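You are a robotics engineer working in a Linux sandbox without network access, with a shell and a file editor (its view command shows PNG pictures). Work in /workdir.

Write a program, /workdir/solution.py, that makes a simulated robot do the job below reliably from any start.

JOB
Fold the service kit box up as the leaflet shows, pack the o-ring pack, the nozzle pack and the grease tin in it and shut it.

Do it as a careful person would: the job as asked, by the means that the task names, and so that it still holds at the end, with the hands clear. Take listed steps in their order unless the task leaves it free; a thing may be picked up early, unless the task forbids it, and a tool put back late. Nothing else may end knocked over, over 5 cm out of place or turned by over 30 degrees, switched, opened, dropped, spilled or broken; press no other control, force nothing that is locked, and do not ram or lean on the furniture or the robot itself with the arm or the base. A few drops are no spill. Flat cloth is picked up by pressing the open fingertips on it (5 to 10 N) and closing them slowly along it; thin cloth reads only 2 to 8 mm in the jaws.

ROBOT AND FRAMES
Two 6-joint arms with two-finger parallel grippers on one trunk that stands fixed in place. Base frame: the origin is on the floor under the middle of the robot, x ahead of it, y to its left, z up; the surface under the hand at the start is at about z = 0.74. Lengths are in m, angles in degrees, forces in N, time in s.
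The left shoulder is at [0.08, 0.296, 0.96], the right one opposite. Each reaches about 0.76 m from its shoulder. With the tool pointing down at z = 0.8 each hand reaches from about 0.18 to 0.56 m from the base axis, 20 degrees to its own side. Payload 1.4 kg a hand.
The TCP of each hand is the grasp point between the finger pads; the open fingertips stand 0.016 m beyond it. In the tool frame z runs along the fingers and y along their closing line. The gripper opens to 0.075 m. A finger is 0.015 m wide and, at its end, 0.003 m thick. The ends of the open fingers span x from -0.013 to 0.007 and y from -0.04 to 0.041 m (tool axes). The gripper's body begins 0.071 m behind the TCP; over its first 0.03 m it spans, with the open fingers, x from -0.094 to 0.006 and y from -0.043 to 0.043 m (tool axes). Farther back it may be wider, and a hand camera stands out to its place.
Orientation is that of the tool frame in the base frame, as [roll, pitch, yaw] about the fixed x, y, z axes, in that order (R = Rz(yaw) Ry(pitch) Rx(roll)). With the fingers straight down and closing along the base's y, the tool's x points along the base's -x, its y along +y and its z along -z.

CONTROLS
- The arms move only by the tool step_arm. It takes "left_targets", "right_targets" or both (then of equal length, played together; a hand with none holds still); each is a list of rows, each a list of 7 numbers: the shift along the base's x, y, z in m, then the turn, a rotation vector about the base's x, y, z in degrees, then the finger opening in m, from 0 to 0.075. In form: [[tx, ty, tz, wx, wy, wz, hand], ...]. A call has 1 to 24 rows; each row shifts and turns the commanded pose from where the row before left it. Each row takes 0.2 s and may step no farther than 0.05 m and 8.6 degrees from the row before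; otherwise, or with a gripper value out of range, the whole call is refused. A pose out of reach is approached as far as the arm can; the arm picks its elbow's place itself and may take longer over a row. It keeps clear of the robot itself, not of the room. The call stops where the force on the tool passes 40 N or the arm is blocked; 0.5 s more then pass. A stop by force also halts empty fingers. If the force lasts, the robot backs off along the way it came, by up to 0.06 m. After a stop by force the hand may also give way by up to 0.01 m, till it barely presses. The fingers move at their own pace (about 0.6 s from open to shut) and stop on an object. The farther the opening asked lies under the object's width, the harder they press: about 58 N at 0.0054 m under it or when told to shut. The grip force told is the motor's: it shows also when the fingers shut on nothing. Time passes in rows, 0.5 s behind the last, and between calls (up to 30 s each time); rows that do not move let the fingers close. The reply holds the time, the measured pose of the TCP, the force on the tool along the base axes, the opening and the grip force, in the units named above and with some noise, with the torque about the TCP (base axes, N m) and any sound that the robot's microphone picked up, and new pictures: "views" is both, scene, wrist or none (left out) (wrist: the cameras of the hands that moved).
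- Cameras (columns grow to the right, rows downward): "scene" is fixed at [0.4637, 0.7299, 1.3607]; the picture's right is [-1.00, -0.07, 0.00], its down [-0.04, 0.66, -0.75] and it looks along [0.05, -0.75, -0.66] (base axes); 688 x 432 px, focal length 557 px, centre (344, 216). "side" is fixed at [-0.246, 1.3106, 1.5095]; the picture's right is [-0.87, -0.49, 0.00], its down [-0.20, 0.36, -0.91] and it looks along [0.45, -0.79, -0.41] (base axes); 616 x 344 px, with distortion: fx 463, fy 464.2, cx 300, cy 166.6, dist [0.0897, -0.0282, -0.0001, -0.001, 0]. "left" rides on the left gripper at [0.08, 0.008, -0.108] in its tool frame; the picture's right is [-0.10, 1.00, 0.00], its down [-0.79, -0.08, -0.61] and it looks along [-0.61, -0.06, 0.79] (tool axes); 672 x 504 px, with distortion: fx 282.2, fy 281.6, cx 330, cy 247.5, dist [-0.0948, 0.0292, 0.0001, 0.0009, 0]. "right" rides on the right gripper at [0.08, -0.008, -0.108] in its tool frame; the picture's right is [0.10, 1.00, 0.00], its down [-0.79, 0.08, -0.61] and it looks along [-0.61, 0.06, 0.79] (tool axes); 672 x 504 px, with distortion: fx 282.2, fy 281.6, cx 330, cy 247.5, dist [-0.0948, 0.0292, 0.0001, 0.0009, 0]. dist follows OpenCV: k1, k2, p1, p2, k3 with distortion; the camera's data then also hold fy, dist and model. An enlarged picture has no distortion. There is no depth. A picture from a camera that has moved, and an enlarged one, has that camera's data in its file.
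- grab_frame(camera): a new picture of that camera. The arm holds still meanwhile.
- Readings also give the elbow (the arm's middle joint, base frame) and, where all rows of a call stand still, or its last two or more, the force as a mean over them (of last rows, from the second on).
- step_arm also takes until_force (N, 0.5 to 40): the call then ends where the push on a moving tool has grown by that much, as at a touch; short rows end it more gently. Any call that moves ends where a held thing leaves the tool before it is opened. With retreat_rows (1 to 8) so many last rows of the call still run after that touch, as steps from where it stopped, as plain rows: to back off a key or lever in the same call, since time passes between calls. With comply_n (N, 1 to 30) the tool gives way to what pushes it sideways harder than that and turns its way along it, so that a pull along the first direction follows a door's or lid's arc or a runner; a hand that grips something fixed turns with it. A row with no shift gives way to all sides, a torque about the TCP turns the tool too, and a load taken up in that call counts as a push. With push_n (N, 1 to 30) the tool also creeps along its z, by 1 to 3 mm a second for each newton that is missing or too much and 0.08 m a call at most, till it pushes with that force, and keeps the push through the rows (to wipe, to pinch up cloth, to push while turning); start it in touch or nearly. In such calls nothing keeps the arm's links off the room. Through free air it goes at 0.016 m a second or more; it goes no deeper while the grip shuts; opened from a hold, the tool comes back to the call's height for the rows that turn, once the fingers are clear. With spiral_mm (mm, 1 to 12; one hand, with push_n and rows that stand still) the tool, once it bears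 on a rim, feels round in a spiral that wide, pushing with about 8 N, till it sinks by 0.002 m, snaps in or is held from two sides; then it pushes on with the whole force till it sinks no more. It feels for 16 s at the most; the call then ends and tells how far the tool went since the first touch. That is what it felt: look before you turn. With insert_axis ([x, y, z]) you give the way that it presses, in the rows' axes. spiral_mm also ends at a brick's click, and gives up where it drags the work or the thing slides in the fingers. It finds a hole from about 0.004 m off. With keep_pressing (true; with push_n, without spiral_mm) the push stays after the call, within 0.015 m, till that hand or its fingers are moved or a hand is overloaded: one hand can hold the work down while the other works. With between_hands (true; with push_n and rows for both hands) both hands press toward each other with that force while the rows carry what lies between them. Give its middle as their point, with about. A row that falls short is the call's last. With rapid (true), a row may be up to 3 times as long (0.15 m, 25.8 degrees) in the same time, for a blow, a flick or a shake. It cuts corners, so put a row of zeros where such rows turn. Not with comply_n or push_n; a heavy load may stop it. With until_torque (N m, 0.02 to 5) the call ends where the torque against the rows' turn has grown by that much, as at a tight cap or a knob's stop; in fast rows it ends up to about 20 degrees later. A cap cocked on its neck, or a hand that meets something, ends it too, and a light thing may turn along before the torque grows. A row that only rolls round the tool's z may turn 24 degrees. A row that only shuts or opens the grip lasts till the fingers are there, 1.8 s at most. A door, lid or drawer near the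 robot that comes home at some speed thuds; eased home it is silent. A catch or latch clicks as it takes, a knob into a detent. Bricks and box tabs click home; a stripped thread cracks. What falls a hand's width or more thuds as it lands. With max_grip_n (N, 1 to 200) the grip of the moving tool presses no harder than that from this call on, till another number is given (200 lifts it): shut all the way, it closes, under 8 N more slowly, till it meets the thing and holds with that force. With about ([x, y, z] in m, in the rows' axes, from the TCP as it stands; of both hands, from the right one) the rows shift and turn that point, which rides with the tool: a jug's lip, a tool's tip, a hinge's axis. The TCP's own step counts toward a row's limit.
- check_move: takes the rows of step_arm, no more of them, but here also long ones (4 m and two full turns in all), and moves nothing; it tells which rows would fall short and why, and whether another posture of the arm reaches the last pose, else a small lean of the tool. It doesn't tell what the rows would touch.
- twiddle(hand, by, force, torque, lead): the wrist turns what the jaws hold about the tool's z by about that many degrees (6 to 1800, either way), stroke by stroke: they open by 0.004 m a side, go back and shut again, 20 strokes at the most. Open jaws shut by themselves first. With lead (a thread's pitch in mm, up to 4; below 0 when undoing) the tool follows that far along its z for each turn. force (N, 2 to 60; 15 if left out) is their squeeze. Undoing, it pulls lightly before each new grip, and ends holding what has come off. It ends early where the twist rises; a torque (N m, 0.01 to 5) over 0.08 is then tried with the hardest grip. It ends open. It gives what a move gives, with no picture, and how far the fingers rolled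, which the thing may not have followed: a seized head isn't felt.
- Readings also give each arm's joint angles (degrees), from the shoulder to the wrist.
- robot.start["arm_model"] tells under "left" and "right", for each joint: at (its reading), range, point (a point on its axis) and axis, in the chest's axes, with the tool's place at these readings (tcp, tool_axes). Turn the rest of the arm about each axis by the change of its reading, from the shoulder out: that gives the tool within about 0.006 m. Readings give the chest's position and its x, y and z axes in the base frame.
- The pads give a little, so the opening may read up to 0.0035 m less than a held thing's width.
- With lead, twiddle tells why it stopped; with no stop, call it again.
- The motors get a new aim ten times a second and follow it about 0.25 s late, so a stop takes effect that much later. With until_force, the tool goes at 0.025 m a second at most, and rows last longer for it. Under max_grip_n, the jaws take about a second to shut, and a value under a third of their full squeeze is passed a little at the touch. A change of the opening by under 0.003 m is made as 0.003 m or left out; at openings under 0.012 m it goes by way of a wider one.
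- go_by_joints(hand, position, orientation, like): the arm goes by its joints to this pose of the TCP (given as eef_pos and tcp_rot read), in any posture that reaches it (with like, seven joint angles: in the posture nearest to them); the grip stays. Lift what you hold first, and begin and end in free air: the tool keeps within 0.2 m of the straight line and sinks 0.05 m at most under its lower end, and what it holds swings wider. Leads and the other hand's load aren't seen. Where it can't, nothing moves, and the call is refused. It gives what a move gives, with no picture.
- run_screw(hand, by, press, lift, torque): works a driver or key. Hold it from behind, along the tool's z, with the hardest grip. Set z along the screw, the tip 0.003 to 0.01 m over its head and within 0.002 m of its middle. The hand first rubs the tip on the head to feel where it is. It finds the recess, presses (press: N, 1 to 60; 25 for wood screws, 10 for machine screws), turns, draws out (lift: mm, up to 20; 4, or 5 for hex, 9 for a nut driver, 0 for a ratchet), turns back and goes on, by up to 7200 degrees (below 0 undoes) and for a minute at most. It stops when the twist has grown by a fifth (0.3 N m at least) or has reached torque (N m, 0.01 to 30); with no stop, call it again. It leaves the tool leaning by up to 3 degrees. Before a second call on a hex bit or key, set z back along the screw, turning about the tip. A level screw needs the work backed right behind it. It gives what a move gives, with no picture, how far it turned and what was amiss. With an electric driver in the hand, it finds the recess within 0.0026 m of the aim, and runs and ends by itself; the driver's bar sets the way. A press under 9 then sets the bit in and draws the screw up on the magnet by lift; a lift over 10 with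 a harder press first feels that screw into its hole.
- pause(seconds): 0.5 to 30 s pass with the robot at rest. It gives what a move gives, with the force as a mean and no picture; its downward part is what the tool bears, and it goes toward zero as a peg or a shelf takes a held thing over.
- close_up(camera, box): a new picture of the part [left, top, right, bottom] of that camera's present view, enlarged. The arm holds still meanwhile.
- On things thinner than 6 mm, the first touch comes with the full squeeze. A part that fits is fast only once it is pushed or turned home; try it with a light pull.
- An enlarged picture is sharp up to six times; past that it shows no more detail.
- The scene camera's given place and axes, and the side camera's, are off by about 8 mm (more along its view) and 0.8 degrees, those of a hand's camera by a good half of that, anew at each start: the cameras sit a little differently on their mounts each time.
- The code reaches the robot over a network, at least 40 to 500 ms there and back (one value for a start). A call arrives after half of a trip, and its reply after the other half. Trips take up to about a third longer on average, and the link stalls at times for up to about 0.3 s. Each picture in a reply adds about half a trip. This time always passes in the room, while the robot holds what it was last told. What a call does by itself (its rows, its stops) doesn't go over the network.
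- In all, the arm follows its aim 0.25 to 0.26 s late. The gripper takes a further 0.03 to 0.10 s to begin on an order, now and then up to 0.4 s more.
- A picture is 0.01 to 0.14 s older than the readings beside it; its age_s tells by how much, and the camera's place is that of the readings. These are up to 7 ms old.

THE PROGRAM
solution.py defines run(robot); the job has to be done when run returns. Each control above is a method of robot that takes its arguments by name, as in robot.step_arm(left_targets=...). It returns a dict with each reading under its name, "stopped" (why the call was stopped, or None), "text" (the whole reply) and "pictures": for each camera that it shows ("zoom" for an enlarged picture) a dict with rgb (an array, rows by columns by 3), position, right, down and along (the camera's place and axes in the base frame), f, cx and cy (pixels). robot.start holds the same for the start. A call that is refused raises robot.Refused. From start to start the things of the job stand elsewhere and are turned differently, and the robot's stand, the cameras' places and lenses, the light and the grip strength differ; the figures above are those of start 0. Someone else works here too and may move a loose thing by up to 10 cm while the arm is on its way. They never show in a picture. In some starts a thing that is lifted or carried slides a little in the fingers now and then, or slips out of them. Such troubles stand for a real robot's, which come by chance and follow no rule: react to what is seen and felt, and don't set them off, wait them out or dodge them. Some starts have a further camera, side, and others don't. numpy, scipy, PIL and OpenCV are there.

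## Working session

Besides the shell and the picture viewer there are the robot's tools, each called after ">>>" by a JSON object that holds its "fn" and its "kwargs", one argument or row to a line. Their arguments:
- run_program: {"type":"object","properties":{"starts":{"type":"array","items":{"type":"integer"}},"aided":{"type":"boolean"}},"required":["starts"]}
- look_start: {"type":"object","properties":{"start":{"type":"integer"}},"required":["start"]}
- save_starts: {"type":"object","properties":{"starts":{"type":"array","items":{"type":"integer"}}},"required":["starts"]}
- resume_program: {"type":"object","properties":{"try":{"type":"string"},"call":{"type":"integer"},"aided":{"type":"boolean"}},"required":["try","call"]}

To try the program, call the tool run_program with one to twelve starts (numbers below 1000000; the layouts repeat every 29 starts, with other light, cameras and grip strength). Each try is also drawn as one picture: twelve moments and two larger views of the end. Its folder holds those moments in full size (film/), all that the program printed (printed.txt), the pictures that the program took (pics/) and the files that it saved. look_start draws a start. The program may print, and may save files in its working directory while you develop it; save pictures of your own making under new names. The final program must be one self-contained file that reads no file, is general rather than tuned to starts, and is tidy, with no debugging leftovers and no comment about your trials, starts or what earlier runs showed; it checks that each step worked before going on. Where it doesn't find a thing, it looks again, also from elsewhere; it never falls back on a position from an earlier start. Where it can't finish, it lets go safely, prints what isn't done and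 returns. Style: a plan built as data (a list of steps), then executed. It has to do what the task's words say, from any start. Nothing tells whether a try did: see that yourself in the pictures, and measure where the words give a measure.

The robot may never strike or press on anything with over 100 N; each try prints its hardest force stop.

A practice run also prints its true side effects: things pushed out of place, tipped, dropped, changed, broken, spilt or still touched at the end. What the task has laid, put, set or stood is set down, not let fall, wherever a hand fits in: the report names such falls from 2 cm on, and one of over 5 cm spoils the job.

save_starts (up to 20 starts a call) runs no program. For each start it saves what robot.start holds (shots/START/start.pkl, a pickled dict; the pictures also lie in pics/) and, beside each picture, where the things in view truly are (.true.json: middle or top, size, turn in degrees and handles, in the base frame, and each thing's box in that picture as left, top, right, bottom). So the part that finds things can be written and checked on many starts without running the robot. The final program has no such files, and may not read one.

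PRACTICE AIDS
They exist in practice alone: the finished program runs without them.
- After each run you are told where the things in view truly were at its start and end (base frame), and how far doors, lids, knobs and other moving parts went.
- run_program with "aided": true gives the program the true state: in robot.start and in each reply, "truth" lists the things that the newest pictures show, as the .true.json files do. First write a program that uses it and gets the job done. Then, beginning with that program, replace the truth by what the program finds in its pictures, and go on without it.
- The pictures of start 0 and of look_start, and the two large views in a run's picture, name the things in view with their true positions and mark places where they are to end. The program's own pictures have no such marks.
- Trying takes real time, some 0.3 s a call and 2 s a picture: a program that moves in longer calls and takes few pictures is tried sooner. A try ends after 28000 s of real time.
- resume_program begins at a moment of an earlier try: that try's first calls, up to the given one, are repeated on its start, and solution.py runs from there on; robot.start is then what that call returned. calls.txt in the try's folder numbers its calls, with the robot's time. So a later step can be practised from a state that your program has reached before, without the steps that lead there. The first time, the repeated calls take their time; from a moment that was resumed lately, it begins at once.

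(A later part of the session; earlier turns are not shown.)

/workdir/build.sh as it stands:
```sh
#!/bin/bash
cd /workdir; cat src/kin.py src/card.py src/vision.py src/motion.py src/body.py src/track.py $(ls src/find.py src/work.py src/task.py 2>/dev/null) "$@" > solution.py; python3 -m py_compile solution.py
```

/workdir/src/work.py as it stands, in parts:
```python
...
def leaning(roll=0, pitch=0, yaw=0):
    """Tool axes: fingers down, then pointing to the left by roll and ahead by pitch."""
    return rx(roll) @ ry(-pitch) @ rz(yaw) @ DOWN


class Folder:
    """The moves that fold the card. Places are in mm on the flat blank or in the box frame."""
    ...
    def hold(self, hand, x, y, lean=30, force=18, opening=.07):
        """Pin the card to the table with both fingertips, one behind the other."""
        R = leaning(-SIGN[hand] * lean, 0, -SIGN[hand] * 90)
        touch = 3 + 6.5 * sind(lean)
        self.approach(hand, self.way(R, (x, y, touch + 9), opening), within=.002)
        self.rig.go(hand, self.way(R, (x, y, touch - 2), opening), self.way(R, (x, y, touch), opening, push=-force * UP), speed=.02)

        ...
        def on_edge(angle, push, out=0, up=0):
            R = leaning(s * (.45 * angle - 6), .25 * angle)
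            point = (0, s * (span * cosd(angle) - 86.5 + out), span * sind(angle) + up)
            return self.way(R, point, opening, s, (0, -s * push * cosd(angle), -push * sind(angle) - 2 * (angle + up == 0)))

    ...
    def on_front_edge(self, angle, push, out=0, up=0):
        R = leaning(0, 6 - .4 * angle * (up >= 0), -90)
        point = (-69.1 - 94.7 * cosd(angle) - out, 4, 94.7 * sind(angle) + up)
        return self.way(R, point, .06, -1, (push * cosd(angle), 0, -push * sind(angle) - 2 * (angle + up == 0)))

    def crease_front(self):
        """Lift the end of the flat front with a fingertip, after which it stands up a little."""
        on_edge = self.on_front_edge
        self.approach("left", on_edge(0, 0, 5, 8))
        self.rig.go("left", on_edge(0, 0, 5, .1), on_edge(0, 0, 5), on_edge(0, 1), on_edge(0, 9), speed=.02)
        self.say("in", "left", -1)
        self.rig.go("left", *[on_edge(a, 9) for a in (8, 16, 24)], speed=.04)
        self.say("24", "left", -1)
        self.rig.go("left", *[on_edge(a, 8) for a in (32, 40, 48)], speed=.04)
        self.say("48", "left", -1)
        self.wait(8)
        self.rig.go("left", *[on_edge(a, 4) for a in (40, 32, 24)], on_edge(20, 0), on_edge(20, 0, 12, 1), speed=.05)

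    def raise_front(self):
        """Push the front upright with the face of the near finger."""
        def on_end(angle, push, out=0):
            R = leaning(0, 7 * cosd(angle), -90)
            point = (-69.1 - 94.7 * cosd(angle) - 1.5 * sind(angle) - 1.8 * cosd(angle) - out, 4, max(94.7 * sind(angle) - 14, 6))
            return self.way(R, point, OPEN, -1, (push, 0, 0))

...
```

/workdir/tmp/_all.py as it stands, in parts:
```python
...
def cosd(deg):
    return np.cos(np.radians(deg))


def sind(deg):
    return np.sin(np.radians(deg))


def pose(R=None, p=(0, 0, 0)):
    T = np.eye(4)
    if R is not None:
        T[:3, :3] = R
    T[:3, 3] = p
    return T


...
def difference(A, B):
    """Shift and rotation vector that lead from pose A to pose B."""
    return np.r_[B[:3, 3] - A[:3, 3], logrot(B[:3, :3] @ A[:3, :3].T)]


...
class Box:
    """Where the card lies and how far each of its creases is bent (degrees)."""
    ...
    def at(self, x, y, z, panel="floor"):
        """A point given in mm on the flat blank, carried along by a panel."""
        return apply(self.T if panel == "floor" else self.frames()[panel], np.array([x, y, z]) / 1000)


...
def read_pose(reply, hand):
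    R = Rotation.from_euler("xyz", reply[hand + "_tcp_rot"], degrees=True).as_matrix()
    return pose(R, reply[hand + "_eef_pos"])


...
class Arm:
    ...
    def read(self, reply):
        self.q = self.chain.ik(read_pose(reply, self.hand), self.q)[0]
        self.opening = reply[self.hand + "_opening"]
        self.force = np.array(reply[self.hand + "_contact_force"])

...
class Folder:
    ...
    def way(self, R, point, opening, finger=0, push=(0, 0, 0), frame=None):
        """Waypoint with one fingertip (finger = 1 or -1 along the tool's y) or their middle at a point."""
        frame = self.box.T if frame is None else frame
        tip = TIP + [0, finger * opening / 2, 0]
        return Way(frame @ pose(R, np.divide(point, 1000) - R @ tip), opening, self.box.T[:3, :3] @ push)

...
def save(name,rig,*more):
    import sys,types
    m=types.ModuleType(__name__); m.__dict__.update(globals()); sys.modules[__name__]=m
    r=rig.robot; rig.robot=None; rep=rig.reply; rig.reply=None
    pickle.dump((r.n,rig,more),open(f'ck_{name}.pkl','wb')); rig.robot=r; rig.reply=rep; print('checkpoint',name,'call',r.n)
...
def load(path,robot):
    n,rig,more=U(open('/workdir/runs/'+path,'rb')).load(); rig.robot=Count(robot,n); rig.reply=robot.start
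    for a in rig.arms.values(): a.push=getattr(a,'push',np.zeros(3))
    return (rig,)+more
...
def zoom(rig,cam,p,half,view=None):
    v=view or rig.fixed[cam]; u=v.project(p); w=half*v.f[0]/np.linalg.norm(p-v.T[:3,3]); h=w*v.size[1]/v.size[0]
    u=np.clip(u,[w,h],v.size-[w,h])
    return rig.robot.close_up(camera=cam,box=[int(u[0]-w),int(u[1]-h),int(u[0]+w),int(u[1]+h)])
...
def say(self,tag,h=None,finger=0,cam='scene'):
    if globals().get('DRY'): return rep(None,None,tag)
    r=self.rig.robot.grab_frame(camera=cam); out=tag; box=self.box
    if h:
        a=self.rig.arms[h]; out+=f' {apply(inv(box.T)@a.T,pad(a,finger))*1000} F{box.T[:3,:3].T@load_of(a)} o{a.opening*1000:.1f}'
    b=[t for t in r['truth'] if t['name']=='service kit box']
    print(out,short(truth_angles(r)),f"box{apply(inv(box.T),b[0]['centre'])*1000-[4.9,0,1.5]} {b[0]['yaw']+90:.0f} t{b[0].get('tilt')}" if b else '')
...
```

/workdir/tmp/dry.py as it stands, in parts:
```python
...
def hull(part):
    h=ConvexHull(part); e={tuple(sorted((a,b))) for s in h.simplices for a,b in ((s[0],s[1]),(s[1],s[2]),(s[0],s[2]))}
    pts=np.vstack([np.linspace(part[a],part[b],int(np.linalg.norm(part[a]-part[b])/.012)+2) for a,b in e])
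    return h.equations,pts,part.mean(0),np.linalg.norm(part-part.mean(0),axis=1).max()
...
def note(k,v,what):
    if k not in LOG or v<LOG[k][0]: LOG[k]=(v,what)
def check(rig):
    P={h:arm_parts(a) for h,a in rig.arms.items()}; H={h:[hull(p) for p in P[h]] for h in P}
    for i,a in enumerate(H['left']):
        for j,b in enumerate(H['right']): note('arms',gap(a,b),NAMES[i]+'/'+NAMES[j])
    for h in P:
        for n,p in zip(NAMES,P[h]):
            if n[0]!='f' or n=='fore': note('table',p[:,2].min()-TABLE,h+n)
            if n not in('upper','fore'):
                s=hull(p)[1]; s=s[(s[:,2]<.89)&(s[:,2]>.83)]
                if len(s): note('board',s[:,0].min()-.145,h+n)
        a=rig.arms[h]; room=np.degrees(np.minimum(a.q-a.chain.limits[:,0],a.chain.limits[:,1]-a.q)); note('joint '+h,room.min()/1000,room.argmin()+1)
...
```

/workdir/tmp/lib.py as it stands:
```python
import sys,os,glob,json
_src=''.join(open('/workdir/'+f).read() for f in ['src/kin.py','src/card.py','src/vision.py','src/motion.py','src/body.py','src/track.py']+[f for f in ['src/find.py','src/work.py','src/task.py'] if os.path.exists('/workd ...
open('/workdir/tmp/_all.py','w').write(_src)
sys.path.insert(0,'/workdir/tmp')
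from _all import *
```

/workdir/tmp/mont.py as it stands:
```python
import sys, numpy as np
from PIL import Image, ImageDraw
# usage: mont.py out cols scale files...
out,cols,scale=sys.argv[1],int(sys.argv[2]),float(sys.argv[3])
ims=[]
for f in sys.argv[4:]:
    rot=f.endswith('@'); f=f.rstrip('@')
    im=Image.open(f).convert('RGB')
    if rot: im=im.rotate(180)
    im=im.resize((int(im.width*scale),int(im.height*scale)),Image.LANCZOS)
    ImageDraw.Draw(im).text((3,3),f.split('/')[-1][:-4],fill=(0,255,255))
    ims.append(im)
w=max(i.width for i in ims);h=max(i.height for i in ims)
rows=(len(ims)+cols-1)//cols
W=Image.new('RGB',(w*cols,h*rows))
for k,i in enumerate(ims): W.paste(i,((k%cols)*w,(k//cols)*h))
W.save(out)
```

View /workdir/runs/028_start2/pics/248_scene.png

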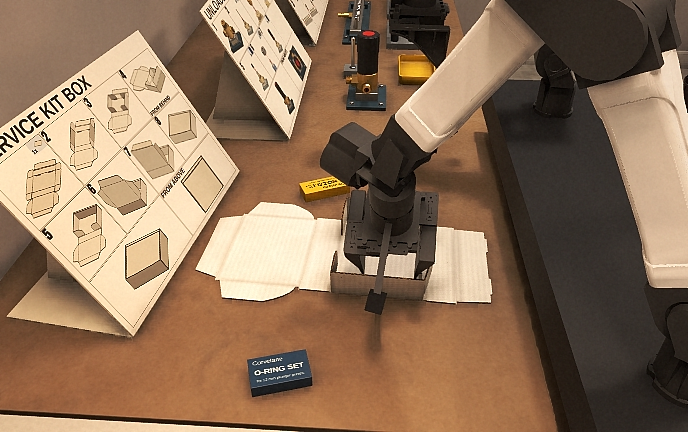

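```bash
cd /workdir; cat runs/028_start2/printed.txt | head -40; ls pics start0/pics; tail -3 runs/028_start2/calls.txt
```

```text
creased LFE=30 RS=83 LS=83 box[-1.   0.3 -0.5] -4 t0
pinched [-51.1  72.5  29.9] F[ 1.1 -0.8 -2.1] o20.9 LFE=157 LS=88 RS=83 box[-0.9 -1.7 -0.5] -4 t0
front LFE=90 RS=83 LS=85 box[-0.9 -1.7 -0.5] -4 t0
look box[361.1  -6. ] -4.6 LS=83 LFE=88 RS=82
creased LBE=31 RS=82 LS=84 LFE=88 box[ 0.1 -0.6 -0.5] -5 t0
pinched [40.2 66.7 28.3] F[-1.  -0.1 -1. ] o22.8 LBE=152 RS=82 LS=86 LFE=88 box[ 0.1 -0.6 -0.5] -5 t0
back LBE=91 RS=82 LS=84 LFE=88 box[ 0.1 -1.6 -0.5] -5 t0
look box[361.1  -8. ] -4.6 LS=84 LFE=88 LBE=91 RS=82
creased LBE=91 RFE=30 LS=84 RS=83 LFE=88 box[ 1.   0.5 -0.5] -5 t0
pinched [-53.6 -72.2  29.5] F[ 2.   0.7 -1.1] o21.4 LBE=91 RFE=157 RS=92 LS=84 LFE=88 box[ 1.9  1.5 -0.5] -4 t0
front LBE=91 RFE=94 LS=84 RS=83 LFE=88 box[ 1.9  1.5 -0.5] -4 t0
look box[363.1  -7. ] -4.6 LS=84 LFE=88 LBE=91 RS=83 RFE=94
creased RBE=29 LS=83 LFE=78 LBE=91 RS=84 RFE=94 box[-2.1  1.2 -0.5] -4 t0
pinched [ 41.4 -67.   28.6] F[-1.1  0.3 -1. ] o22.8 RBE=149 LS=83 RS=84 LFE=78 LBE=91 RFE=94 box[-3.2  2.1 -0.5] -4 t0
back RBE=89 LS=83 LFE=78 LBE=91 RS=83 RFE=94 box[-3.2  2.1 -0.5] -4 t0
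look box[360.1  -5. ] -3.4 LS=83 LFE=78 LBE=91 RS=83 RFE=94 RBE=89
checkpoint ears call 211
pics:

start0/pics:
000_left.json
000_left.png
000_right.json
000_right.png
000_scene.json
000_scene.png
000_side.json
000_side.png
209 510.8 s step_arm
210 510.9 s grab_frame
211 516.0 s step_arm
```

```bash
cd /workdir; python3 - <<'E'
import re
s=open('src/work.py').read()
s=s.replace("""        R = leaning(0, 6 - .4 * angle * (up >= 0), -90)
        point = (-69.1 - 94.7 * cosd(angle) - out, 4, 94.7 * sind(angle) + up)""","""        R = leaning(-12, 6 - .4 * angle, -90)
        point = (-69.1 - 94.7 * cosd(angle) - out, 16, 94.7 * sind(angle) + up)""")
s=s.replace("R = leaning(0, 7 * cosd(angle), -90)","R = leaning(-12, 7 * cosd(angle), -90)").replace("- 1.8 * cosd(angle) - out, 4, max","- 1.8 * cosd(angle) - out, 16, max")
open('src/work.py','w').write(s)
E
cat > exp/e20.py <<'E'
def run(robot):
    rig,box=load('028_start2/ck_ears.pkl',robot); f=Folder(rig,box)
    f.hold('right',40,-48,36,24,.06); f.say('hold','right')
    f.crease_front(); f.say('creased'); f.box.angles['front wall']=20; f.look('look')
    f.raise_front(); f.say('raised','left',-1)
    zoom(rig,'scene',f.box.at(-60,0,40),.13)
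    save('front',rig,f.box)
E
cd tmp; python3 dry.py exp/e20.py
```

```text
hold 
in board=11(leftb-)
24 board=19(leftb-)
48 arms=15(b+/f+)
creased arms=18(rail/f+) board=21(leftb-)
raised arms=-2(f+/rail) board=11(leftb-)
end 
time 35.800000000000004
```

```bash
cd /workdir; sed -i 's/return self.way(R, point, OPEN, -1, (push, 0, 0))/return self.way(R, point, np.interp(angle, (20, 60), (.07, .04)), -1, (push, 0, 0))/' src/work.py; cd tmp; python3 dry.py exp/e20.py; cd ..; ./build.sh exp/dev.py exp/e20.py
```

```text
hold 
in board=11(leftb-)
24 board=19(leftb-)
48 arms=15(b+/f+)
creased arms=18(rail/f+) board=21(leftb-)
raised arms=-0(f+/rail) board=11(leftb-)
end 
time 35.800000000000004
```

```bash
cd /workdir; sed -i "s/f.hold('right',40,-48,36,24,.06)/f.hold('right',52,-48,36,26,.06)/" exp/e20.py; cd tmp; python3 dry.py exp/e20.py; cd ..; ./build.sh exp/dev.py exp/e20.py
```

```text
hold 
in board=11(leftb-)
24 board=19(leftb-)
48 arms=23(b+/f+)
creased board=21(leftb-)
raised arms=10(b+/rail) board=11(leftb-)
end 
time 35.800000000000004
```

>>> {"fn": "resume_program", "kwargs": {
  "try": "028_start2",
  "call": 211,
  "aided": true
}}

```text
start 2: the program ran to its end; ended at 574 s after 32 calls; force stops 0; side effects: kit mailer back is still touched; picture: runs/029_start2/film.png
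truly, at the start (base frame, m): service kit box middle [0.372, -0.001, 0.741], turned -94.0 degrees; o-ring pack middle [0.488, 0.232, 0.749], turned -163.0 degrees; service kit box inside top [0.374, -0.001, 0.743], turned -94.0 degrees; nozzle pack middle [0.469, -0.18, 0.749], turned 25.0 degrees; grease tin middle [0.334, -0.26, 0.749], turned -130.0 degrees; service kit box right front ear middle [0.27, -0.103, 0.741], turned to -0.0 degrees (shut 90.0, open 0.0); service kit box left front ear middle [0.286, 0.115, 0.741], turned to -0.0 degrees (shut 90.0, open 0.0); service kit box right side middle [0.364, -0.11, 0.741], turned to 0.0 degrees (shut 90.0, open 0.0); service kit box left side middle [0.38, 0.108, 0.741], turned to 0.0 degrees (shut 90.0, open 0.0); service kit box front wall middle [0.281, 0.006, 0.741], turned to -0.0 degrees (shut 90.0, open 0.0); service kit box wall top middle [0.255, 0.008, 0.741], turned to -0.0 degrees (shut 90.0, open 0.0); service kit box inner wall middle [0.23, 0.01, 0.741], turned to 0.0 degrees (shut 90.0, open 0.0); service kit box left back ear middle [0.471, 0.101, 0.741], turned to 0.0 degrees (shut 90.0, open 0.0); service kit box right back ear middle [0.455, -0.116, 0.741], turned to 0.0 degrees (shut 90.0, open 0.0); service kit box back wall middle [0.464, -0.008, 0.741], turned to -0.0 degrees (shut 90.0, open 0.0); service kit box left lid wing middle [0.56, 0.084, 0.741], turned to 0.0 degrees (shut 90.0, open 0.0)
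truly, at the end (base frame, m): service kit box middle [0.365, -0.005, 0.741], turned -93.0 degrees; o-ring pack middle [0.488, 0.232, 0.749], turned -163.0 degrees; service kit box inside top [0.367, -0.005, 0.743], turned -93.0 degrees; nozzle pack middle [0.469, -0.18, 0.749], turned 25.0 degrees; grease tin middle [0.334, -0.26, 0.749], turned -130.0 degrees; service kit box right back ear middle [0.427, -0.073, 0.767], turned to 89.3 degrees (shut 90.0, open 0.0); service kit box right side middle [0.36, -0.094, 0.764], turned to 83.2 degrees (shut 90.0, open 0.0); service kit box back wall middle [0.457, -0.011, 0.741], turned to 0.0 degrees (shut 90.0, open 0.0); service kit box left front ear middle [0.297, 0.061, 0.767], turned to 78.0 degrees (shut 90.0, open 0.0); service kit box right front ear middle [0.298, -0.062, 0.767], turned to 93.7 degrees (shut 90.0, open 0.0); service kit box wall top middle [0.248, 0.002, 0.742], turned to 0.7 degrees (shut 90.0, open 0.0); service kit box inner wall middle [0.222, 0.004, 0.742], turned to -0.0 degrees (shut 90.0, open 0.0); service kit box left back ear middle [0.434, 0.055, 0.767], turned to 90.8 degrees (shut 90.0, open 0.0); service kit box front wall middle [0.274, 0.0, 0.742], turned to 0.1 degrees (shut 90.0, open 0.0); service kit box right lid wing middle [0.54, -0.115, 0.742], turned to 0.9 degrees (shut 90.0, open 0.0); service kit box lid middle [0.543, -0.016, 0.742], turned to -0.0 degrees (shut 90.0, open 0.0)
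truly, parts that move: service kit box right front ear turns from 90 (shut) to 0 (open) degrees: -0 at the start, -0.9 to 156.8 on the way, 93.7 at the end; service kit box left front ear turns from 90 (shut) to 0 (open) degrees: -0 at the start, -1 to 156.8 on the way, 78 at the end; service kit box right side turns from 90 (shut) to 0 (open) degrees: 0 at the start, 0 to 92 on the way, 83.2 at the end; service kit box left side turns from 90 (shut) to 0 (open) degrees: 0 at the start, 0 to 88.6 on the way, 82.8 at the end; service kit box front wall turns from 90 (shut) to 0 (open) degrees: -0 at the start, -0 to 0.2 on the way, 0.1 at the end; service kit box wall top turns from 90 (shut) to 0 (open) degrees: -0 at the start, -0 to 0.8 on the way, 0.7 at the end; service kit box inner wall turns from 90 (shut) to 0 (open) degrees: 0 at the start, 0 to 0 on the way, -0 at the end; service kit box left back ear turns from 90 (shut) to 0 (open) degrees: 0 at the start, -0.9 to 152.1 on the way, 90.8 at the end
hold [ 42.7 -54.4  -3.4] F[ -0.7  -1.1 -22.8] o59.8 RBE=89 RS=83 RFE=94 LBE=91 LS=83 LFE=78 box[-0.   0.3 -0.5] -3 t0
  call 218 ['left hand out of reach, approached as far as the arm can: row 1 (row 1: the arm would meet']
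  call 223 ['left hand out of reach, approached as far as the arm can: row 19 (row 19: the arm would me']
in [-154.2    0.2   75. ] F[ 23.8 -13.5 -55.5] o59.6 RBE=89 RS=83 LFE=78 RFE=94 LBE=91 box[-0.   0.3 -0.5] -3 t0
24 [-148.4    6.9  100.9] F[ 13.8  -8.2 -41.7] o59.6 RBE=89 RS=83 LFE=78 RFE=94 LBE=91 box[-0.   0.3 -0.5] -3 t0
48 [-140.2   14.6  121.3] F[  6.9  -3.7 -30.9] o59.6 RBE=89 RS=83 RFE=94 LFE=78 LBE=91 box[-0.   0.3 -0.5] -3 t0
  call 231 ['left hand out of reach, approached as far as the arm can: row 12 (row 12: the arm would me']
creased RBE=89 RS=83 RFE=94 LBE=91 LFE=78 box[-0.   0.3 -0.5] -3 t0
look box[360.1  -5. ] -3.4 LS=83 LFE=78 LBE=91 RS=83 RFE=94 RBE=89
  call 234 ['left hand out of reach, approached as far as the arm can: row 1 (row 1: the arm would meet']
  call 235 ['left hand out of reach, approached as far as the arm can: row 1 (row 1: the arm would meet']
  call 236 ["stopped in row 1 (left hand): the arm was blocked (arm near the robot's body); the command"]
  call 237 ['left hand out of reach, approached as far as the arm can: row 1 (row 1: the arm would meet']
  call 238 ['left hand out of reach, approached as far as the arm can: row 1 (row 1: the arm would meet']
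  call 239 ['left hand out of reach, approached as far as the arm can: row 1 (row 1: the arm would meet']
  call 240 ['left hand out of reach, approached as far as the arm can: row 1 (row 1: the arm would meet']
raised [-149.4   16.9  105. ] F[ 13.2   2.7 -27.5] o39.6 RBE=89 RS=83 LFE=78 RFE=94 LBE=91 box[-0.   0.3 -0.5] -3 t0
checkpoint front call 243
```

```bash
cd /workdir; ls runs/029_start2/pics; cat runs/029_start2/calls.txt | tail -35; python3 tmp/mont.py tmp/a.png 2 1 $(ls runs/029_start2/pics/*scene.png | sed -n '2p;4p')
```

```text
261_scene.json
261_scene.png
270_scene.json
270_scene.png
272_scene.json
272_scene.png
274_scene.json
274_scene.png
277_scene.json
277_scene.png
278_scene.json
278_scene.png
287_scene.json
287_scene.png
288_zoom.json
288_zoom.png
209 510.8 s step_arm
210 510.9 s grab_frame
211 516.0 s step_arm
212 520.8 s step_arm
213 522.7 s step_arm
214 523.7 s step_arm
215 526.7 s step_arm
216 526.8 s grab_frame
217 531.9 s step_arm
218 532.8 s step_arm
219 534.6 s step_arm
220 536.4 s step_arm
221 538.3 s step_arm
222 540.3 s step_arm
223 544.7 s step_arm
224 546.1 s step_arm
225 546.2 s grab_frame
226 549.9 s step_arm
227 550.0 s grab_frame
228 553.5 s step_arm
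229 553.6 s grab_frame
230 562.3 s pause
231 565.3 s step_arm
232 565.4 s grab_frame
233 565.5 s grab_frame
234 566.4 s step_arm
235 567.8 s step_arm
236 568.4 s step_arm
237 569.2 s step_arm
238 570.0 s step_arm
239 570.9 s step_arm
240 571.7 s step_arm
241 573.5 s step_arm
242 573.6 s grab_frame
243 573.8 s close_up
```

View /workdir/tmp/a.png

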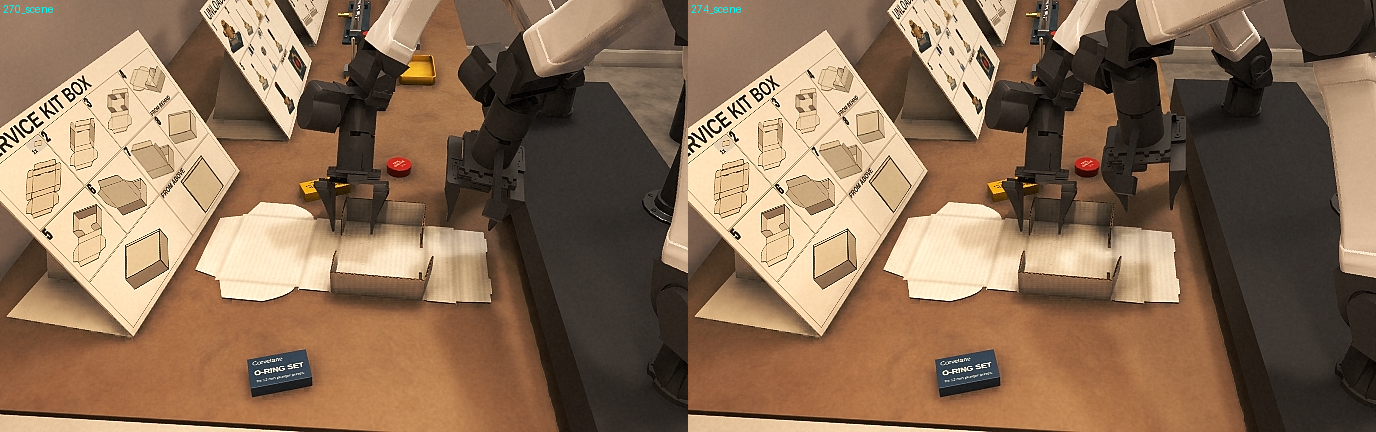

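```bash
cd /workdir; cat > exp/e21.py <<'E'
def run(robot):
    rig,box=load('028_start2/ck_ears.pkl',robot); f=Folder(rig,Box(pose(None,[0,0,.74]))); a=rig.arms['left']; out=[]
    first=True
    for yaw in (-90,0,90):
     for roll in (0,-15):
      for pitch in (10,0,-10,-20):
        res=''
        for z in (0,25,50,80):
            T=f.way(leaning(roll,pitch,yaw),(290,20,z+3),.06).T
            d=difference(read_pose(robot.start,'left'),T)
            rows=[[*map(float,d[:3]),*map(float,np.degrees(d[3:])),.06]]+[[-.006,0,0,0,0,0,.06]]*23
            t=robot.check_move(left_targets=rows)['text']
            if first: print(t); first=False
            m=re.search(r'rows? (\d+)',t); k=int(m.group(1)) if m else 25
            w='b' if 'meet' in t[:260] else 'j'
            res+=f' {290-6*(k-2)}{w}'; out.append((yaw,roll,pitch,z+3,290-6*(k-2),w))
        print(yaw,roll,pitch,res)
    pickle.dump(out,open('map.pkl','wb'))
E
./build.sh exp/dev.py exp/e21.py
```

```text
(no output)
```

>>> {"fn": "resume_program", "kwargs": {
  "try": "028_start2",
  "call": 211
}}

```text
start 2: the program ran to its end; ended at 526 s after 96 calls; force stops 0; side effects: none; picture: runs/030_start2/film.png
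truly, at the start (base frame, m): service kit box middle [0.372, -0.001, 0.741], turned -94.0 degrees; o-ring pack middle [0.488, 0.232, 0.749], turned -163.0 degrees; service kit box inside top [0.374, -0.001, 0.743], turned -94.0 degrees; nozzle pack middle [0.469, -0.18, 0.749], turned 25.0 degrees; grease tin middle [0.334, -0.26, 0.749], turned -130.0 degrees; service kit box right front ear middle [0.27, -0.103, 0.741], turned to -0.0 degrees (shut 90.0, open 0.0); service kit box left front ear middle [0.286, 0.115, 0.741], turned to -0.0 degrees (shut 90.0, open 0.0); service kit box right side middle [0.364, -0.11, 0.741], turned to 0.0 degrees (shut 90.0, open 0.0); service kit box left side middle [0.38, 0.108, 0.741], turned to 0.0 degrees (shut 90.0, open 0.0); service kit box front wall middle [0.281, 0.006, 0.741], turned to -0.0 degrees (shut 90.0, open 0.0); service kit box wall top middle [0.255, 0.008, 0.741], turned to -0.0 degrees (shut 90.0, open 0.0); service kit box inner wall middle [0.23, 0.01, 0.741], turned to 0.0 degrees (shut 90.0, open 0.0); service kit box left back ear middle [0.471, 0.101, 0.741], turned to 0.0 degrees (shut 90.0, open 0.0); service kit box right back ear middle [0.455, -0.116, 0.741], turned to 0.0 degrees (shut 90.0, open 0.0); service kit box back wall middle [0.464, -0.008, 0.741], turned to -0.0 degrees (shut 90.0, open 0.0); service kit box left lid wing middle [0.56, 0.084, 0.741], turned to 0.0 degrees (shut 90.0, open 0.0)
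truly, at the end (base frame, m): service kit box middle [0.365, -0.005, 0.742], turned -94.0 degrees; o-ring pack middle [0.488, 0.232, 0.749], turned -163.0 degrees; service kit box inside top [0.366, -0.005, 0.743], turned -94.0 degrees; nozzle pack middle [0.469, -0.18, 0.749], turned 25.0 degrees; grease tin middle [0.334, -0.26, 0.749], turned -130.0 degrees; adjusting knob middle [0.405, -0.57, 0.853], turned -90.0 degrees; folded work t-shirt middle [0.378, 0.553, 0.769], turned -89.0 degrees; service kit box right side middle [0.359, -0.094, 0.764], turned to 83.3 degrees (shut 90.0, open 0.0); folded work t-shirt middle [0.385, 0.556, 0.749], turned -91.0 degrees; service kit box left side middle [0.37, 0.084, 0.764], turned to 82.8 degrees (shut 90.0, open 0.0); service kit box left front ear middle [0.297, 0.061, 0.767], turned to 78.0 degrees (shut 90.0, open 0.0); service kit box right front ear middle [0.297, -0.062, 0.767], turned to 93.7 degrees (shut 90.0, open 0.0); service kit box right back ear middle [0.427, -0.073, 0.767], turned to 89.3 degrees (shut 90.0, open 0.0); service kit box left back ear middle [0.434, 0.055, 0.767], turned to 90.8 degrees (shut 90.0, open 0.0); service kit box wall top middle [0.247, 0.002, 0.742], turned to 0.8 degrees (shut 90.0, open 0.0); service kit box front wall middle [0.273, 0.001, 0.742], turned to 0.1 degrees (shut 90.0, open 0.0)
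truly, parts that move: service kit box right front ear turns from 90 (shut) to 0 (open) degrees: -0 at the start, -0 to 93.7 on the way, 93.7 at the end; service kit box left front ear turns from 90 (shut) to 0 (open) degrees: -0 at the start, -0 to 78 on the way, 78 at the end; service kit box right side turns from 90 (shut) to 0 (open) degrees: 0 at the start, 0 to 83.3 on the way, 83.3 at the end; service kit box left side turns from 90 (shut) to 0 (open) degrees: 0 at the start, 0 to 82.8 on the way, 82.8 at the end; service kit box front wall turns from 90 (shut) to 0 (open) degrees: -0 at the start, -0 to 0.1 on the way, 0.1 at the end; service kit box wall top turns from 90 (shut) to 0 (open) degrees: -0 at the start, -0 to 0.8 on the way, 0.8 at the end; service kit box inner wall turns from 90 (shut) to 0 (open) degrees: 0 at the start, 0 to 0 on the way, 0 at the end; service kit box left back ear turns from 90 (shut) to 0 (open) degrees: 0 at the start, 0 to 90.8 on the way, 90.8 at the end
left hand would fall short: row 10, 11, 12, 13, 14, 15, 16, 17, 18, 19, 20, 21, 22, 23, 24 (row 10: the arm would meet the robot's body; short by 0.004 m and 0.0 degrees; no clear posture reaches the last pose from here)
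-90 0 10  242b 242b 236b 224b
-90 0 0  230b 230b 224b 212b
-90 0 -10  212b 212b 212b 200b
-90 0 -20  200b 200b 200b 200b
-90 -15 10  236b 236b 236b 224b
-90 -15 0  230b 230b 224b 212b
-90 -15 -10  212b 212b 212b 200b
-90 -15 -20  200b 200b 200b 200b
0 0 10  278b 188b 182b 176b
0 0 0  170b 170b 170b 170b
0 0 -10  164b 170b 170b 170b
0 0 -20  152j 164b 170b 170b
0 -15 10  284b 188b 182b 182b
0 -15 0  170b 170b 170b 170b
0 -15 -10  164b 170b 170b 170b
0 -15 -20  158b 164b 170b 170b
90 0 10  296j 296j 296j 296j
90 0 0  296j 296j 296j 296j
90 0 -10  296j 296j 296j 296j
90 0 -20  296j 296j 296j 296j
90 -15 10  296j 296j 296j 296j
90 -15 0  296j 296j 296j 296j
90 -15 -10  296j 296j 296j 296j
90 -15 -20  290j 290j 290j 290j
```

```bash
cd /workdir; python3 - <<'E'
s=open('src/work.py').read()
s=s.replace("R = leaning(-12, 6 - .4 * angle, -90)","R = leaning(-12, -10 - .1 * angle, -90)").replace("return self.way(R, point, .06, -1, (push * cosd(angle)","return self.way(R, point, .07, -1, (push * cosd(angle)")
s=s.replace("R = leaning(-12, 7 * cosd(angle), -90)","R = leaning(-12, -10 * cosd(angle), -90)")
s=s.replace("on_edge(0, 1), on_edge(0, 9), speed=.02)","on_edge(0, 1), on_edge(0, 11), speed=.02)").replace("on_edge(a, 9) for a in (8, 16, 24)","on_edge(a, 11 - a / 8) for a in (8, 16, 24)")
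open('src/work.py','w').write(s)
s=open('tmp/dry.py').read()
s=s.replace("""            if n not in('upper','fore'):
                s=hull(p)[1]; s=s[(s[:,2]<.89)&(s[:,2]>.83)]
                if len(s): note('board',s[:,0].min()-.145,h+n)""","""            if n not in('upper','fore'):
                s=hull(p)[1]; d=np.hypot(np.maximum(s[:,0]-.145,0),np.maximum(s[:,2]-.83,0))
                note('board',d.min()-(.022 if n not in('cam','stalk') else .005),h+n)""")
open('tmp/dry.py','w').write(s)
E
cd tmp; python3 dry.py exp/e20.py; cd ..; ./build.sh exp/dev.py exp/e20.py
```

```text
hold 
in board=10(leftb-)
24 board=16(leftb-)
48 arms=16(b+/f+)
creased arms=18(rail/f+) board=17(leftf-)
raised arms=10(b+/rail) board=13(leftb-)
end 
time 36.0
```

>>> {"fn": "resume_program", "kwargs": {
  "try": "028_start2",
  "call": 211,
  "aided": true
}}

```text
start 2: the program ran to its end; ended at 561 s after 31 calls; force stops 0; side effects: kit mailer is still touched; kit mailer back is still touched; kit mailer right front ear is still touched; picture: runs/031_start2/film.png
truly, at the start (base frame, m): service kit box middle [0.372, -0.001, 0.741], turned -94.0 degrees; o-ring pack middle [0.488, 0.232, 0.749], turned -163.0 degrees; service kit box inside top [0.374, -0.001, 0.743], turned -94.0 degrees; nozzle pack middle [0.469, -0.18, 0.749], turned 25.0 degrees; grease tin middle [0.334, -0.26, 0.749], turned -130.0 degrees; service kit box right front ear middle [0.27, -0.103, 0.741], turned to -0.0 degrees (shut 90.0, open 0.0); service kit box left front ear middle [0.286, 0.115, 0.741], turned to -0.0 degrees (shut 90.0, open 0.0); service kit box right side middle [0.364, -0.11, 0.741], turned to 0.0 degrees (shut 90.0, open 0.0); service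 kit box left side middle [0.38, 0.108, 0.741], turned to 0.0 degrees (shut 90.0, open 0.0); service kit box front wall middle [0.281, 0.006, 0.741], turned to -0.0 degrees (shut 90.0, open 0.0); service kit box wall top middle [0.255, 0.008, 0.741], turned to -0.0 degrees (shut 90.0, open 0.0); service kit box inner wall middle [0.23, 0.01, 0.741], turned to 0.0 degrees (shut 90.0, open 0.0); service kit box left back ear middle [0.471, 0.101, 0.741], turned to 0.0 degrees (shut 90.0, open 0.0); service kit box right back ear middle [0.455, -0.116, 0.741], turned to 0.0 degrees (shut 90.0, open 0.0); service kit box back wall middle [0.464, -0.008, 0.741], turned to -0.0 degrees (shut 90.0, open 0.0); service kit box left lid wing middle [0.56, 0.084, 0.741], turned to 0.0 degrees (shut 90.0, open 0.0)
truly, at the end (base frame, m): service kit box middle [0.372, -0.007, 0.741], turned -95.0 degrees; o-ring pack middle [0.488, 0.232, 0.749], turned -163.0 degrees; service kit box inside top [0.374, -0.007, 0.743], turned -95.0 degrees; nozzle pack middle [0.469, -0.18, 0.749], turned 25.0 degrees; grease tin middle [0.334, -0.26, 0.749], turned -130.0 degrees; service kit box right back ear middle [0.432, -0.077, 0.767], turned to 89.2 degrees (shut 90.0, open 0.0); service kit box right side middle [0.364, -0.096, 0.764], turned to 82.4 degrees (shut 90.0, open 0.0); service kit box right front ear middle [0.306, -0.064, 0.768], turned to 100.0 degrees (shut 90.0, open 0.0); service kit box front wall middle [0.28, 0.0, 0.742], turned to -0.0 degrees (shut 90.0, open 0.0); service kit box back wall middle [0.463, -0.015, 0.741], turned to 0.1 degrees (shut 90.0, open 0.0); service kit box left front ear middle [0.306, 0.06, 0.767], turned to 78.0 degrees (shut 90.0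, open 0.0); service kit box wall top middle [0.255, 0.003, 0.742], turned to 0.8 degrees (shut 90.0, open 0.0); service kit box left side middle [0.379, 0.082, 0.764], turned to 82.8 degrees (shut 90.0, open 0.0); service kit box inner wall middle [0.229, 0.005, 0.742], turned to -0.0 degrees (shut 90.0, open 0.0); service kit box left back ear middle [0.442, 0.051, 0.767], turned to 90.8 degrees (shut 90.0, open 0.0); service kit box right lid wing middle [0.544, -0.121, 0.742], turned to 0.9 degrees (shut 90.0, open 0.0)
truly, parts that move: service kit box right front ear turns from 90 (shut) to 0 (open) degrees: -0 at the start, -0 to 100 on the way, 100 at the end; service kit box left front ear turns from 90 (shut) to 0 (open) degrees: -0 at the start, -0 to 78 on the way, 78 at the end; service kit box right side turns from 90 (shut) to 0 (open) degrees: 0 at the start, 0 to 83.3 on the way, 82.4 at the end; service kit box left side turns from 90 (shut) to 0 (open) degrees: 0 at the start, 0 to 82.8 on the way, 82.8 at the end; service kit box front wall turns from 90 (shut) to 0 (open) degrees: -0 at the start, -0.1 to 0.1 on the way, -0 at the end; service kit box wall top turns from 90 (shut) to 0 (open) degrees: -0 at the start, -0 to 0.8 on the way, 0.8 at the end; service kit box inner wall turns from 90 (shut) to 0 (open) degrees: 0 at the start, 0 to 0 on the way, -0 at the end; service kit box left back ear turns from 90 (shut) to 0 (open) degrees: 0 at the start, 0 to 90.8 on the way, 90.8 at the end
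hold [ 42.1 -53.9  -3.4] F[ -0.7  -1.3 -22.8] o61.6 RBE=89 RS=83 RFE=94 LBE=91 LS=83 LFE=78 box[-0.   0.3 -0.5] -4 t0
in [-93.3  -6.9  12.3] F[ 2.2 -1.6 -8. ] o68.8 RBE=89 RFE=94 RS=83 LFE=78 LS=83 LBE=91 box[-0.   0.3 -0.5] -4 t0
  call 225 ['left hand out of reach, approached as far as the arm can: row 2 (row 2: the arm would meet']
24 [-89.9  -5.8  13.1] F[-6.7  5.4  7.2] o68.5 RBE=89 RFE=94 RS=83 LFE=78 LS=83 LBE=91 box[-0.   0.3 -0.5] -4 t0
  call 227 ['left hand out of reach, approached as far as the arm can: row 2 (row 2: the arm would meet']
48 [-82.6  -4.5  10.2] F[-11.4  12.2   6.3] o69.9 RBE=89 RS=83 RFE=94 LFE=78 LS=83 LBE=91 box[-0.   0.3 -0.5] -4 t0
  call 230 ['left hand out of reach, approached as far as the arm can: row 1 (row 1: the arm would meet']
creased RBE=89 RS=83 RFE=94 LFE=78 LS=83 LBE=91 box[ 1.   0.4 -0.5] -4 t0
look box[361.1  -5. ] -4.0 LS=83 LFE=78 LBE=91 RS=83 RFE=94 RBE=89
  call 233 ['left hand out of reach, approached as far as the arm can: row 1 (row 1: the arm would meet']
  call 234 ['left hand out of reach, approached as far as the arm can: row 1 (row 1: the arm would meet']
  call 235 ['left hand out of reach, approached as far as the arm can: row 1 (row 1: the arm would meet']
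  call 236 ['left hand out of reach, approached as far as the arm can: row 1 (row 1: the arm would meet']
  call 237 ['left hand out of reach, approached as far as the arm can: row 1 (row 1: the arm would meet']
  call 238 ['left hand out of reach, approached as far as the arm can: row 1 (row 1: the arm would meet']
  call 239 ['left hand out of reach, approached as far as the arm can: row 1 (row 1: the arm would meet']
  call 240 ['left hand out of reach, approached as far as the arm can: row 1 (row 1: the arm would meet']
raised [-37.8 -14.8  10.9] F[-22.8  20.3  34.5] o40.9 RBE=89 RS=82 RFE=100 LFE=78 LS=83 LBE=91 box[ 6.1 -1.2 -0.5] -5 t0
checkpoint front call 242
```

```bash
cd /workdir; cat runs/031_start2/calls.txt | tail -33 | tr '\n' ';'; python3 tmp/mont.py tmp/a.png 2 1 $(ls runs/031_start2/pics/*scene.png | sed -n '2p;4p') runs/031_start2/film/0[23]*
```

```text
210 510.9 s grab_frame;211 516.0 s step_arm;212 520.8 s step_arm;213 522.7 s step_arm;214 523.7 s step_arm;215 526.7 s step_arm;216 526.8 s grab_frame;217 532.1 s step_arm;218 534.1 s step_arm;219 535.2 s step_arm;220 536.2 s step_arm;221 537.3 s step_arm;222 538.3 s step_arm;223 541.5 s step_arm;224 541.6 s grab_frame;225 542.7 s step_arm;226 542.8 s grab_frame;227 544.4 s step_arm;228 544.5 s grab_frame;229 553.2 s pause;230 554.0 s step_arm;231 554.1 s grab_frame;232 554.3 s grab_frame;233 555.1 s step_arm;234 556.0 s step_arm;235 556.8 s step_arm;236 557.6 s step_arm;237 558.4 s step_arm;238 559.2 s step_arm;239 560.1 s step_arm;240 560.9 s step_arm;241 561.0 s grab_frame;242 561.2 s close_up;
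```

View /workdir/tmp/a.png

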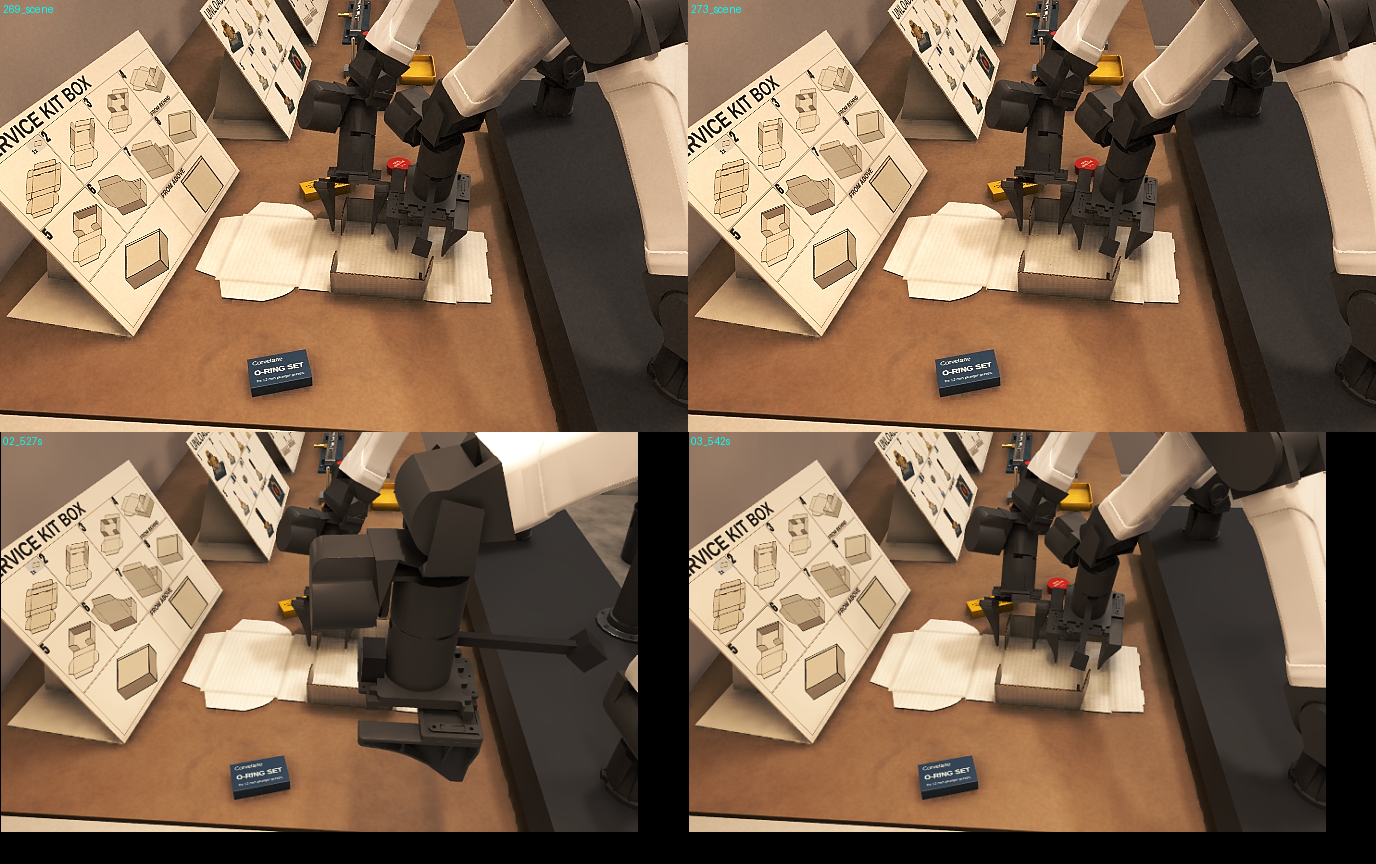

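```bash
cd /workdir/tmp; python3 - <<'E'
from lib import *
import pickle
for k in range(20):
    T={}
    for f in glob.glob(f'../shots/{k}/pics/*.true.json'):
        d=json.load(open(f)); d=d if isinstance(d,list) else d.get('things',d)
        for t in d: T[t['name']]=t
    if k==0: print(T['nozzle pack'],T['o-ring pack'],T['grease tin'])
    out=f'{k:2d} box{np.round(T["service kit box"]["centre"][:2],3)} {T["service kit box"]["yaw"]+90:4.0f} '
    for n in ('o-ring pack','nozzle pack','grease tin'):
        if n not in T: out+=' --'; continue
        c=np.array(T[n]['centre'][:2]); sh=np.array([.08,.296*np.sign(c[1])]); d=c-sh
        rel=(T[n]['yaw']-np.degrees(np.arctan2(d[1],d[0]))+90)%180-90
        out+=f' | {n[0]} ({c[0]:.2f},{c[1]:.2f}) d={np.linalg.norm(d):.2f} rel={rel:4.0f}'
    print(out.replace('box[','').replace(']','') if False else out, np.array(T["service kit box"]["centre"][:2])*1000)
E
```

```text
{'name': 'nozzle pack', 'centre': [0.589, -0.139, 0.749], 'size': [0.085, 0.036, 0.019], 'yaw': 167.0, 'tilt': 0, 'foot_top_z': [0.74, 0.759], 'box': [138, 261, 173, 298]} {'name': 'o-ring pack', 'centre': [0.536, 0.325, 0.749], 'size': [0.075, 0.045, 0.018], 'yaw': 83.0, 'tilt': 0, 'foot_top_z': [0.74, 0.758], 'box': [373, 223, 402, 251]} {'name': 'grease tin', 'centre': [0.381, -0.104, 0.749], 'size': [0.047, 0.047, 0.018], 'yaw': 69.0, 'tilt': 0, 'foot_top_z': [0.74, 0.758], 'box': [87, 167, 127, 201]}
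 0 box[0.4 0.1]    4  | o (0.54,0.33) d=0.46 rel=  79 | n (0.59,-0.14) d=0.53 rel= -30 | g (0.38,-0.10) d=0.36 rel=  36 [447. 113.]
 1 box[ 0.4 -0.1]    7  | o (0.48,0.16) d=0.42 rel= -14 | n (0.65,-0.28) d=0.57 rel=  43 | g (0.34,-0.28) d=0.27 rel=  23 [411. -67.]
 2 box[ 0.4 -0. ]   -4  | o (0.49,0.23) d=0.41 rel=  26 | n (0.47,-0.18) d=0.41 rel=   8 | g (0.33,-0.26) d=0.26 rel=  42 [372.  -1.]
 3 box[ 0.3 -0. ]  -19  | o (0.44,0.23) d=0.36 rel=  10 | n (0.34,-0.23) d=0.27 rel= -14 | g (0.62,-0.26) d=0.54 rel=  21 [327. -46.]
 4 box[ 0.3 -0. ]   11  | o (0.30,0.17) d=0.26 rel= -53 | n (0.49,-0.18) d=0.42 rel=  50 | g (0.37,-0.26) d=0.29 rel= -10 [285. -25.]
 5 box[0.4 0. ]    3  | o (0.29,0.26) d=0.21 rel=  45 | n (0.45,-0.23) d=0.37 rel= -27 | g (0.35,-0.18) d=0.30 rel= -75 [376.  37.]
 6 box[ 0.5 -0.1]   13  | o (0.58,0.17) d=0.52 rel=  65 | n (0.68,-0.32) d=0.60 rel= -69 | g (0.60,-0.26) d=0.52 rel=  89 [465. -56.]
 7 box[0.4 0.1]   16  | o (0.29,0.27) d=0.21 rel=  63 | n (0.43,-0.15) d=0.38 rel= -13 | g (0.40,-0.23) d=0.33 rel=  59 [386.  95.]
 8 box[ 0.4 -0.1]  -17  | o (0.36,0.14) d=0.32 rel=  40 | n (0.45,-0.31) d=0.37 rel=  29 | g (0.32,-0.27) d=0.25 rel= -45 [420. -95.]
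 9 box[0.5 0.1]   29  | o (0.39,0.28) d=0.31 rel= -55 | n (0.44,-0.24) d=0.37 rel=  71 | g (0.61,-0.09) d=0.57 rel=   5 [454.  74.]
10 box[0.3 0. ]    5  | o (0.32,0.30) d=0.24 rel= -80 | n (0.58,-0.09) d=0.54 rel=  33 | g (0.45,-0.16) d=0.39 rel=  -1 [311.  46.]
11 box[0.4 0. ]   12  | o (0.49,0.20) d=0.42 rel= -52 | n (0.46,-0.18) d=0.40 rel=   4 | g (0.61,-0.18) d=0.55 rel= -84 [384.  15.]
12 box[ 0.4 -0.2]  -15  | o (0.26,0.05) d=0.30 rel=  21 | n (0.33,-0.31) d=0.25 rel=   5 | g (0.54,-0.36) d=0.46 rel=  -7 [ 439. -152.]
13 box[ 0.4 -0.1]   23  | o (0.30,0.07) d=0.31 rel=  48 | n (0.65,-0.30) d=0.57 rel=  64 | g (0.50,-0.26) d=0.42 rel= -90 [378. -95.]
14 box[ 0.4 -0.1]  -18  | o (0.46,0.18) d=0.39 rel=  26 | n (0.57,-0.30) d=0.49 rel=  65 | g (0.33,-0.24) d=0.25 rel=  16 [443. -69.]
15 box[ 0.5 -0.1]  -18  | o (0.48,0.18) d=0.42 rel= -81 | n (0.55,-0.37) d=0.47 rel=  51 | g (0.37,-0.28) d=0.29 rel=  37 [450. -92.]
16 box[ 0.5 -0. ]   24  | o (0.36,0.19) d=0.30 rel=  29 | n (0.39,-0.25) d=0.32 rel=  27 | g (0.52,-0.24) d=0.44 rel=  83 [456. -35.]
17 box[0.3 0. ]   14  | o (0.42,0.30) d=0.35 rel= -11 | n (0.48,-0.15) d=0.43 rel=  18 | g (0.33,-0.24) d=0.26 rel=  13 [289.   4.]
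18 box[0.4 0.1]   13  | o (0.48,0.29) d=0.40 rel= -38 | n (0.56,-0.15) d=0.50 rel= -47 | g (0.39,-0.17) d=0.34 rel=  54 [361.  70.]
19 box[0.4 0.1]   22  | o (0.27,0.28) d=0.19 rel=  57 | n (0.21,-0.14) d=0.21 rel=  26 | g (0.44,-0.19) d=0.37 rel=  29 [373.  97.]
```

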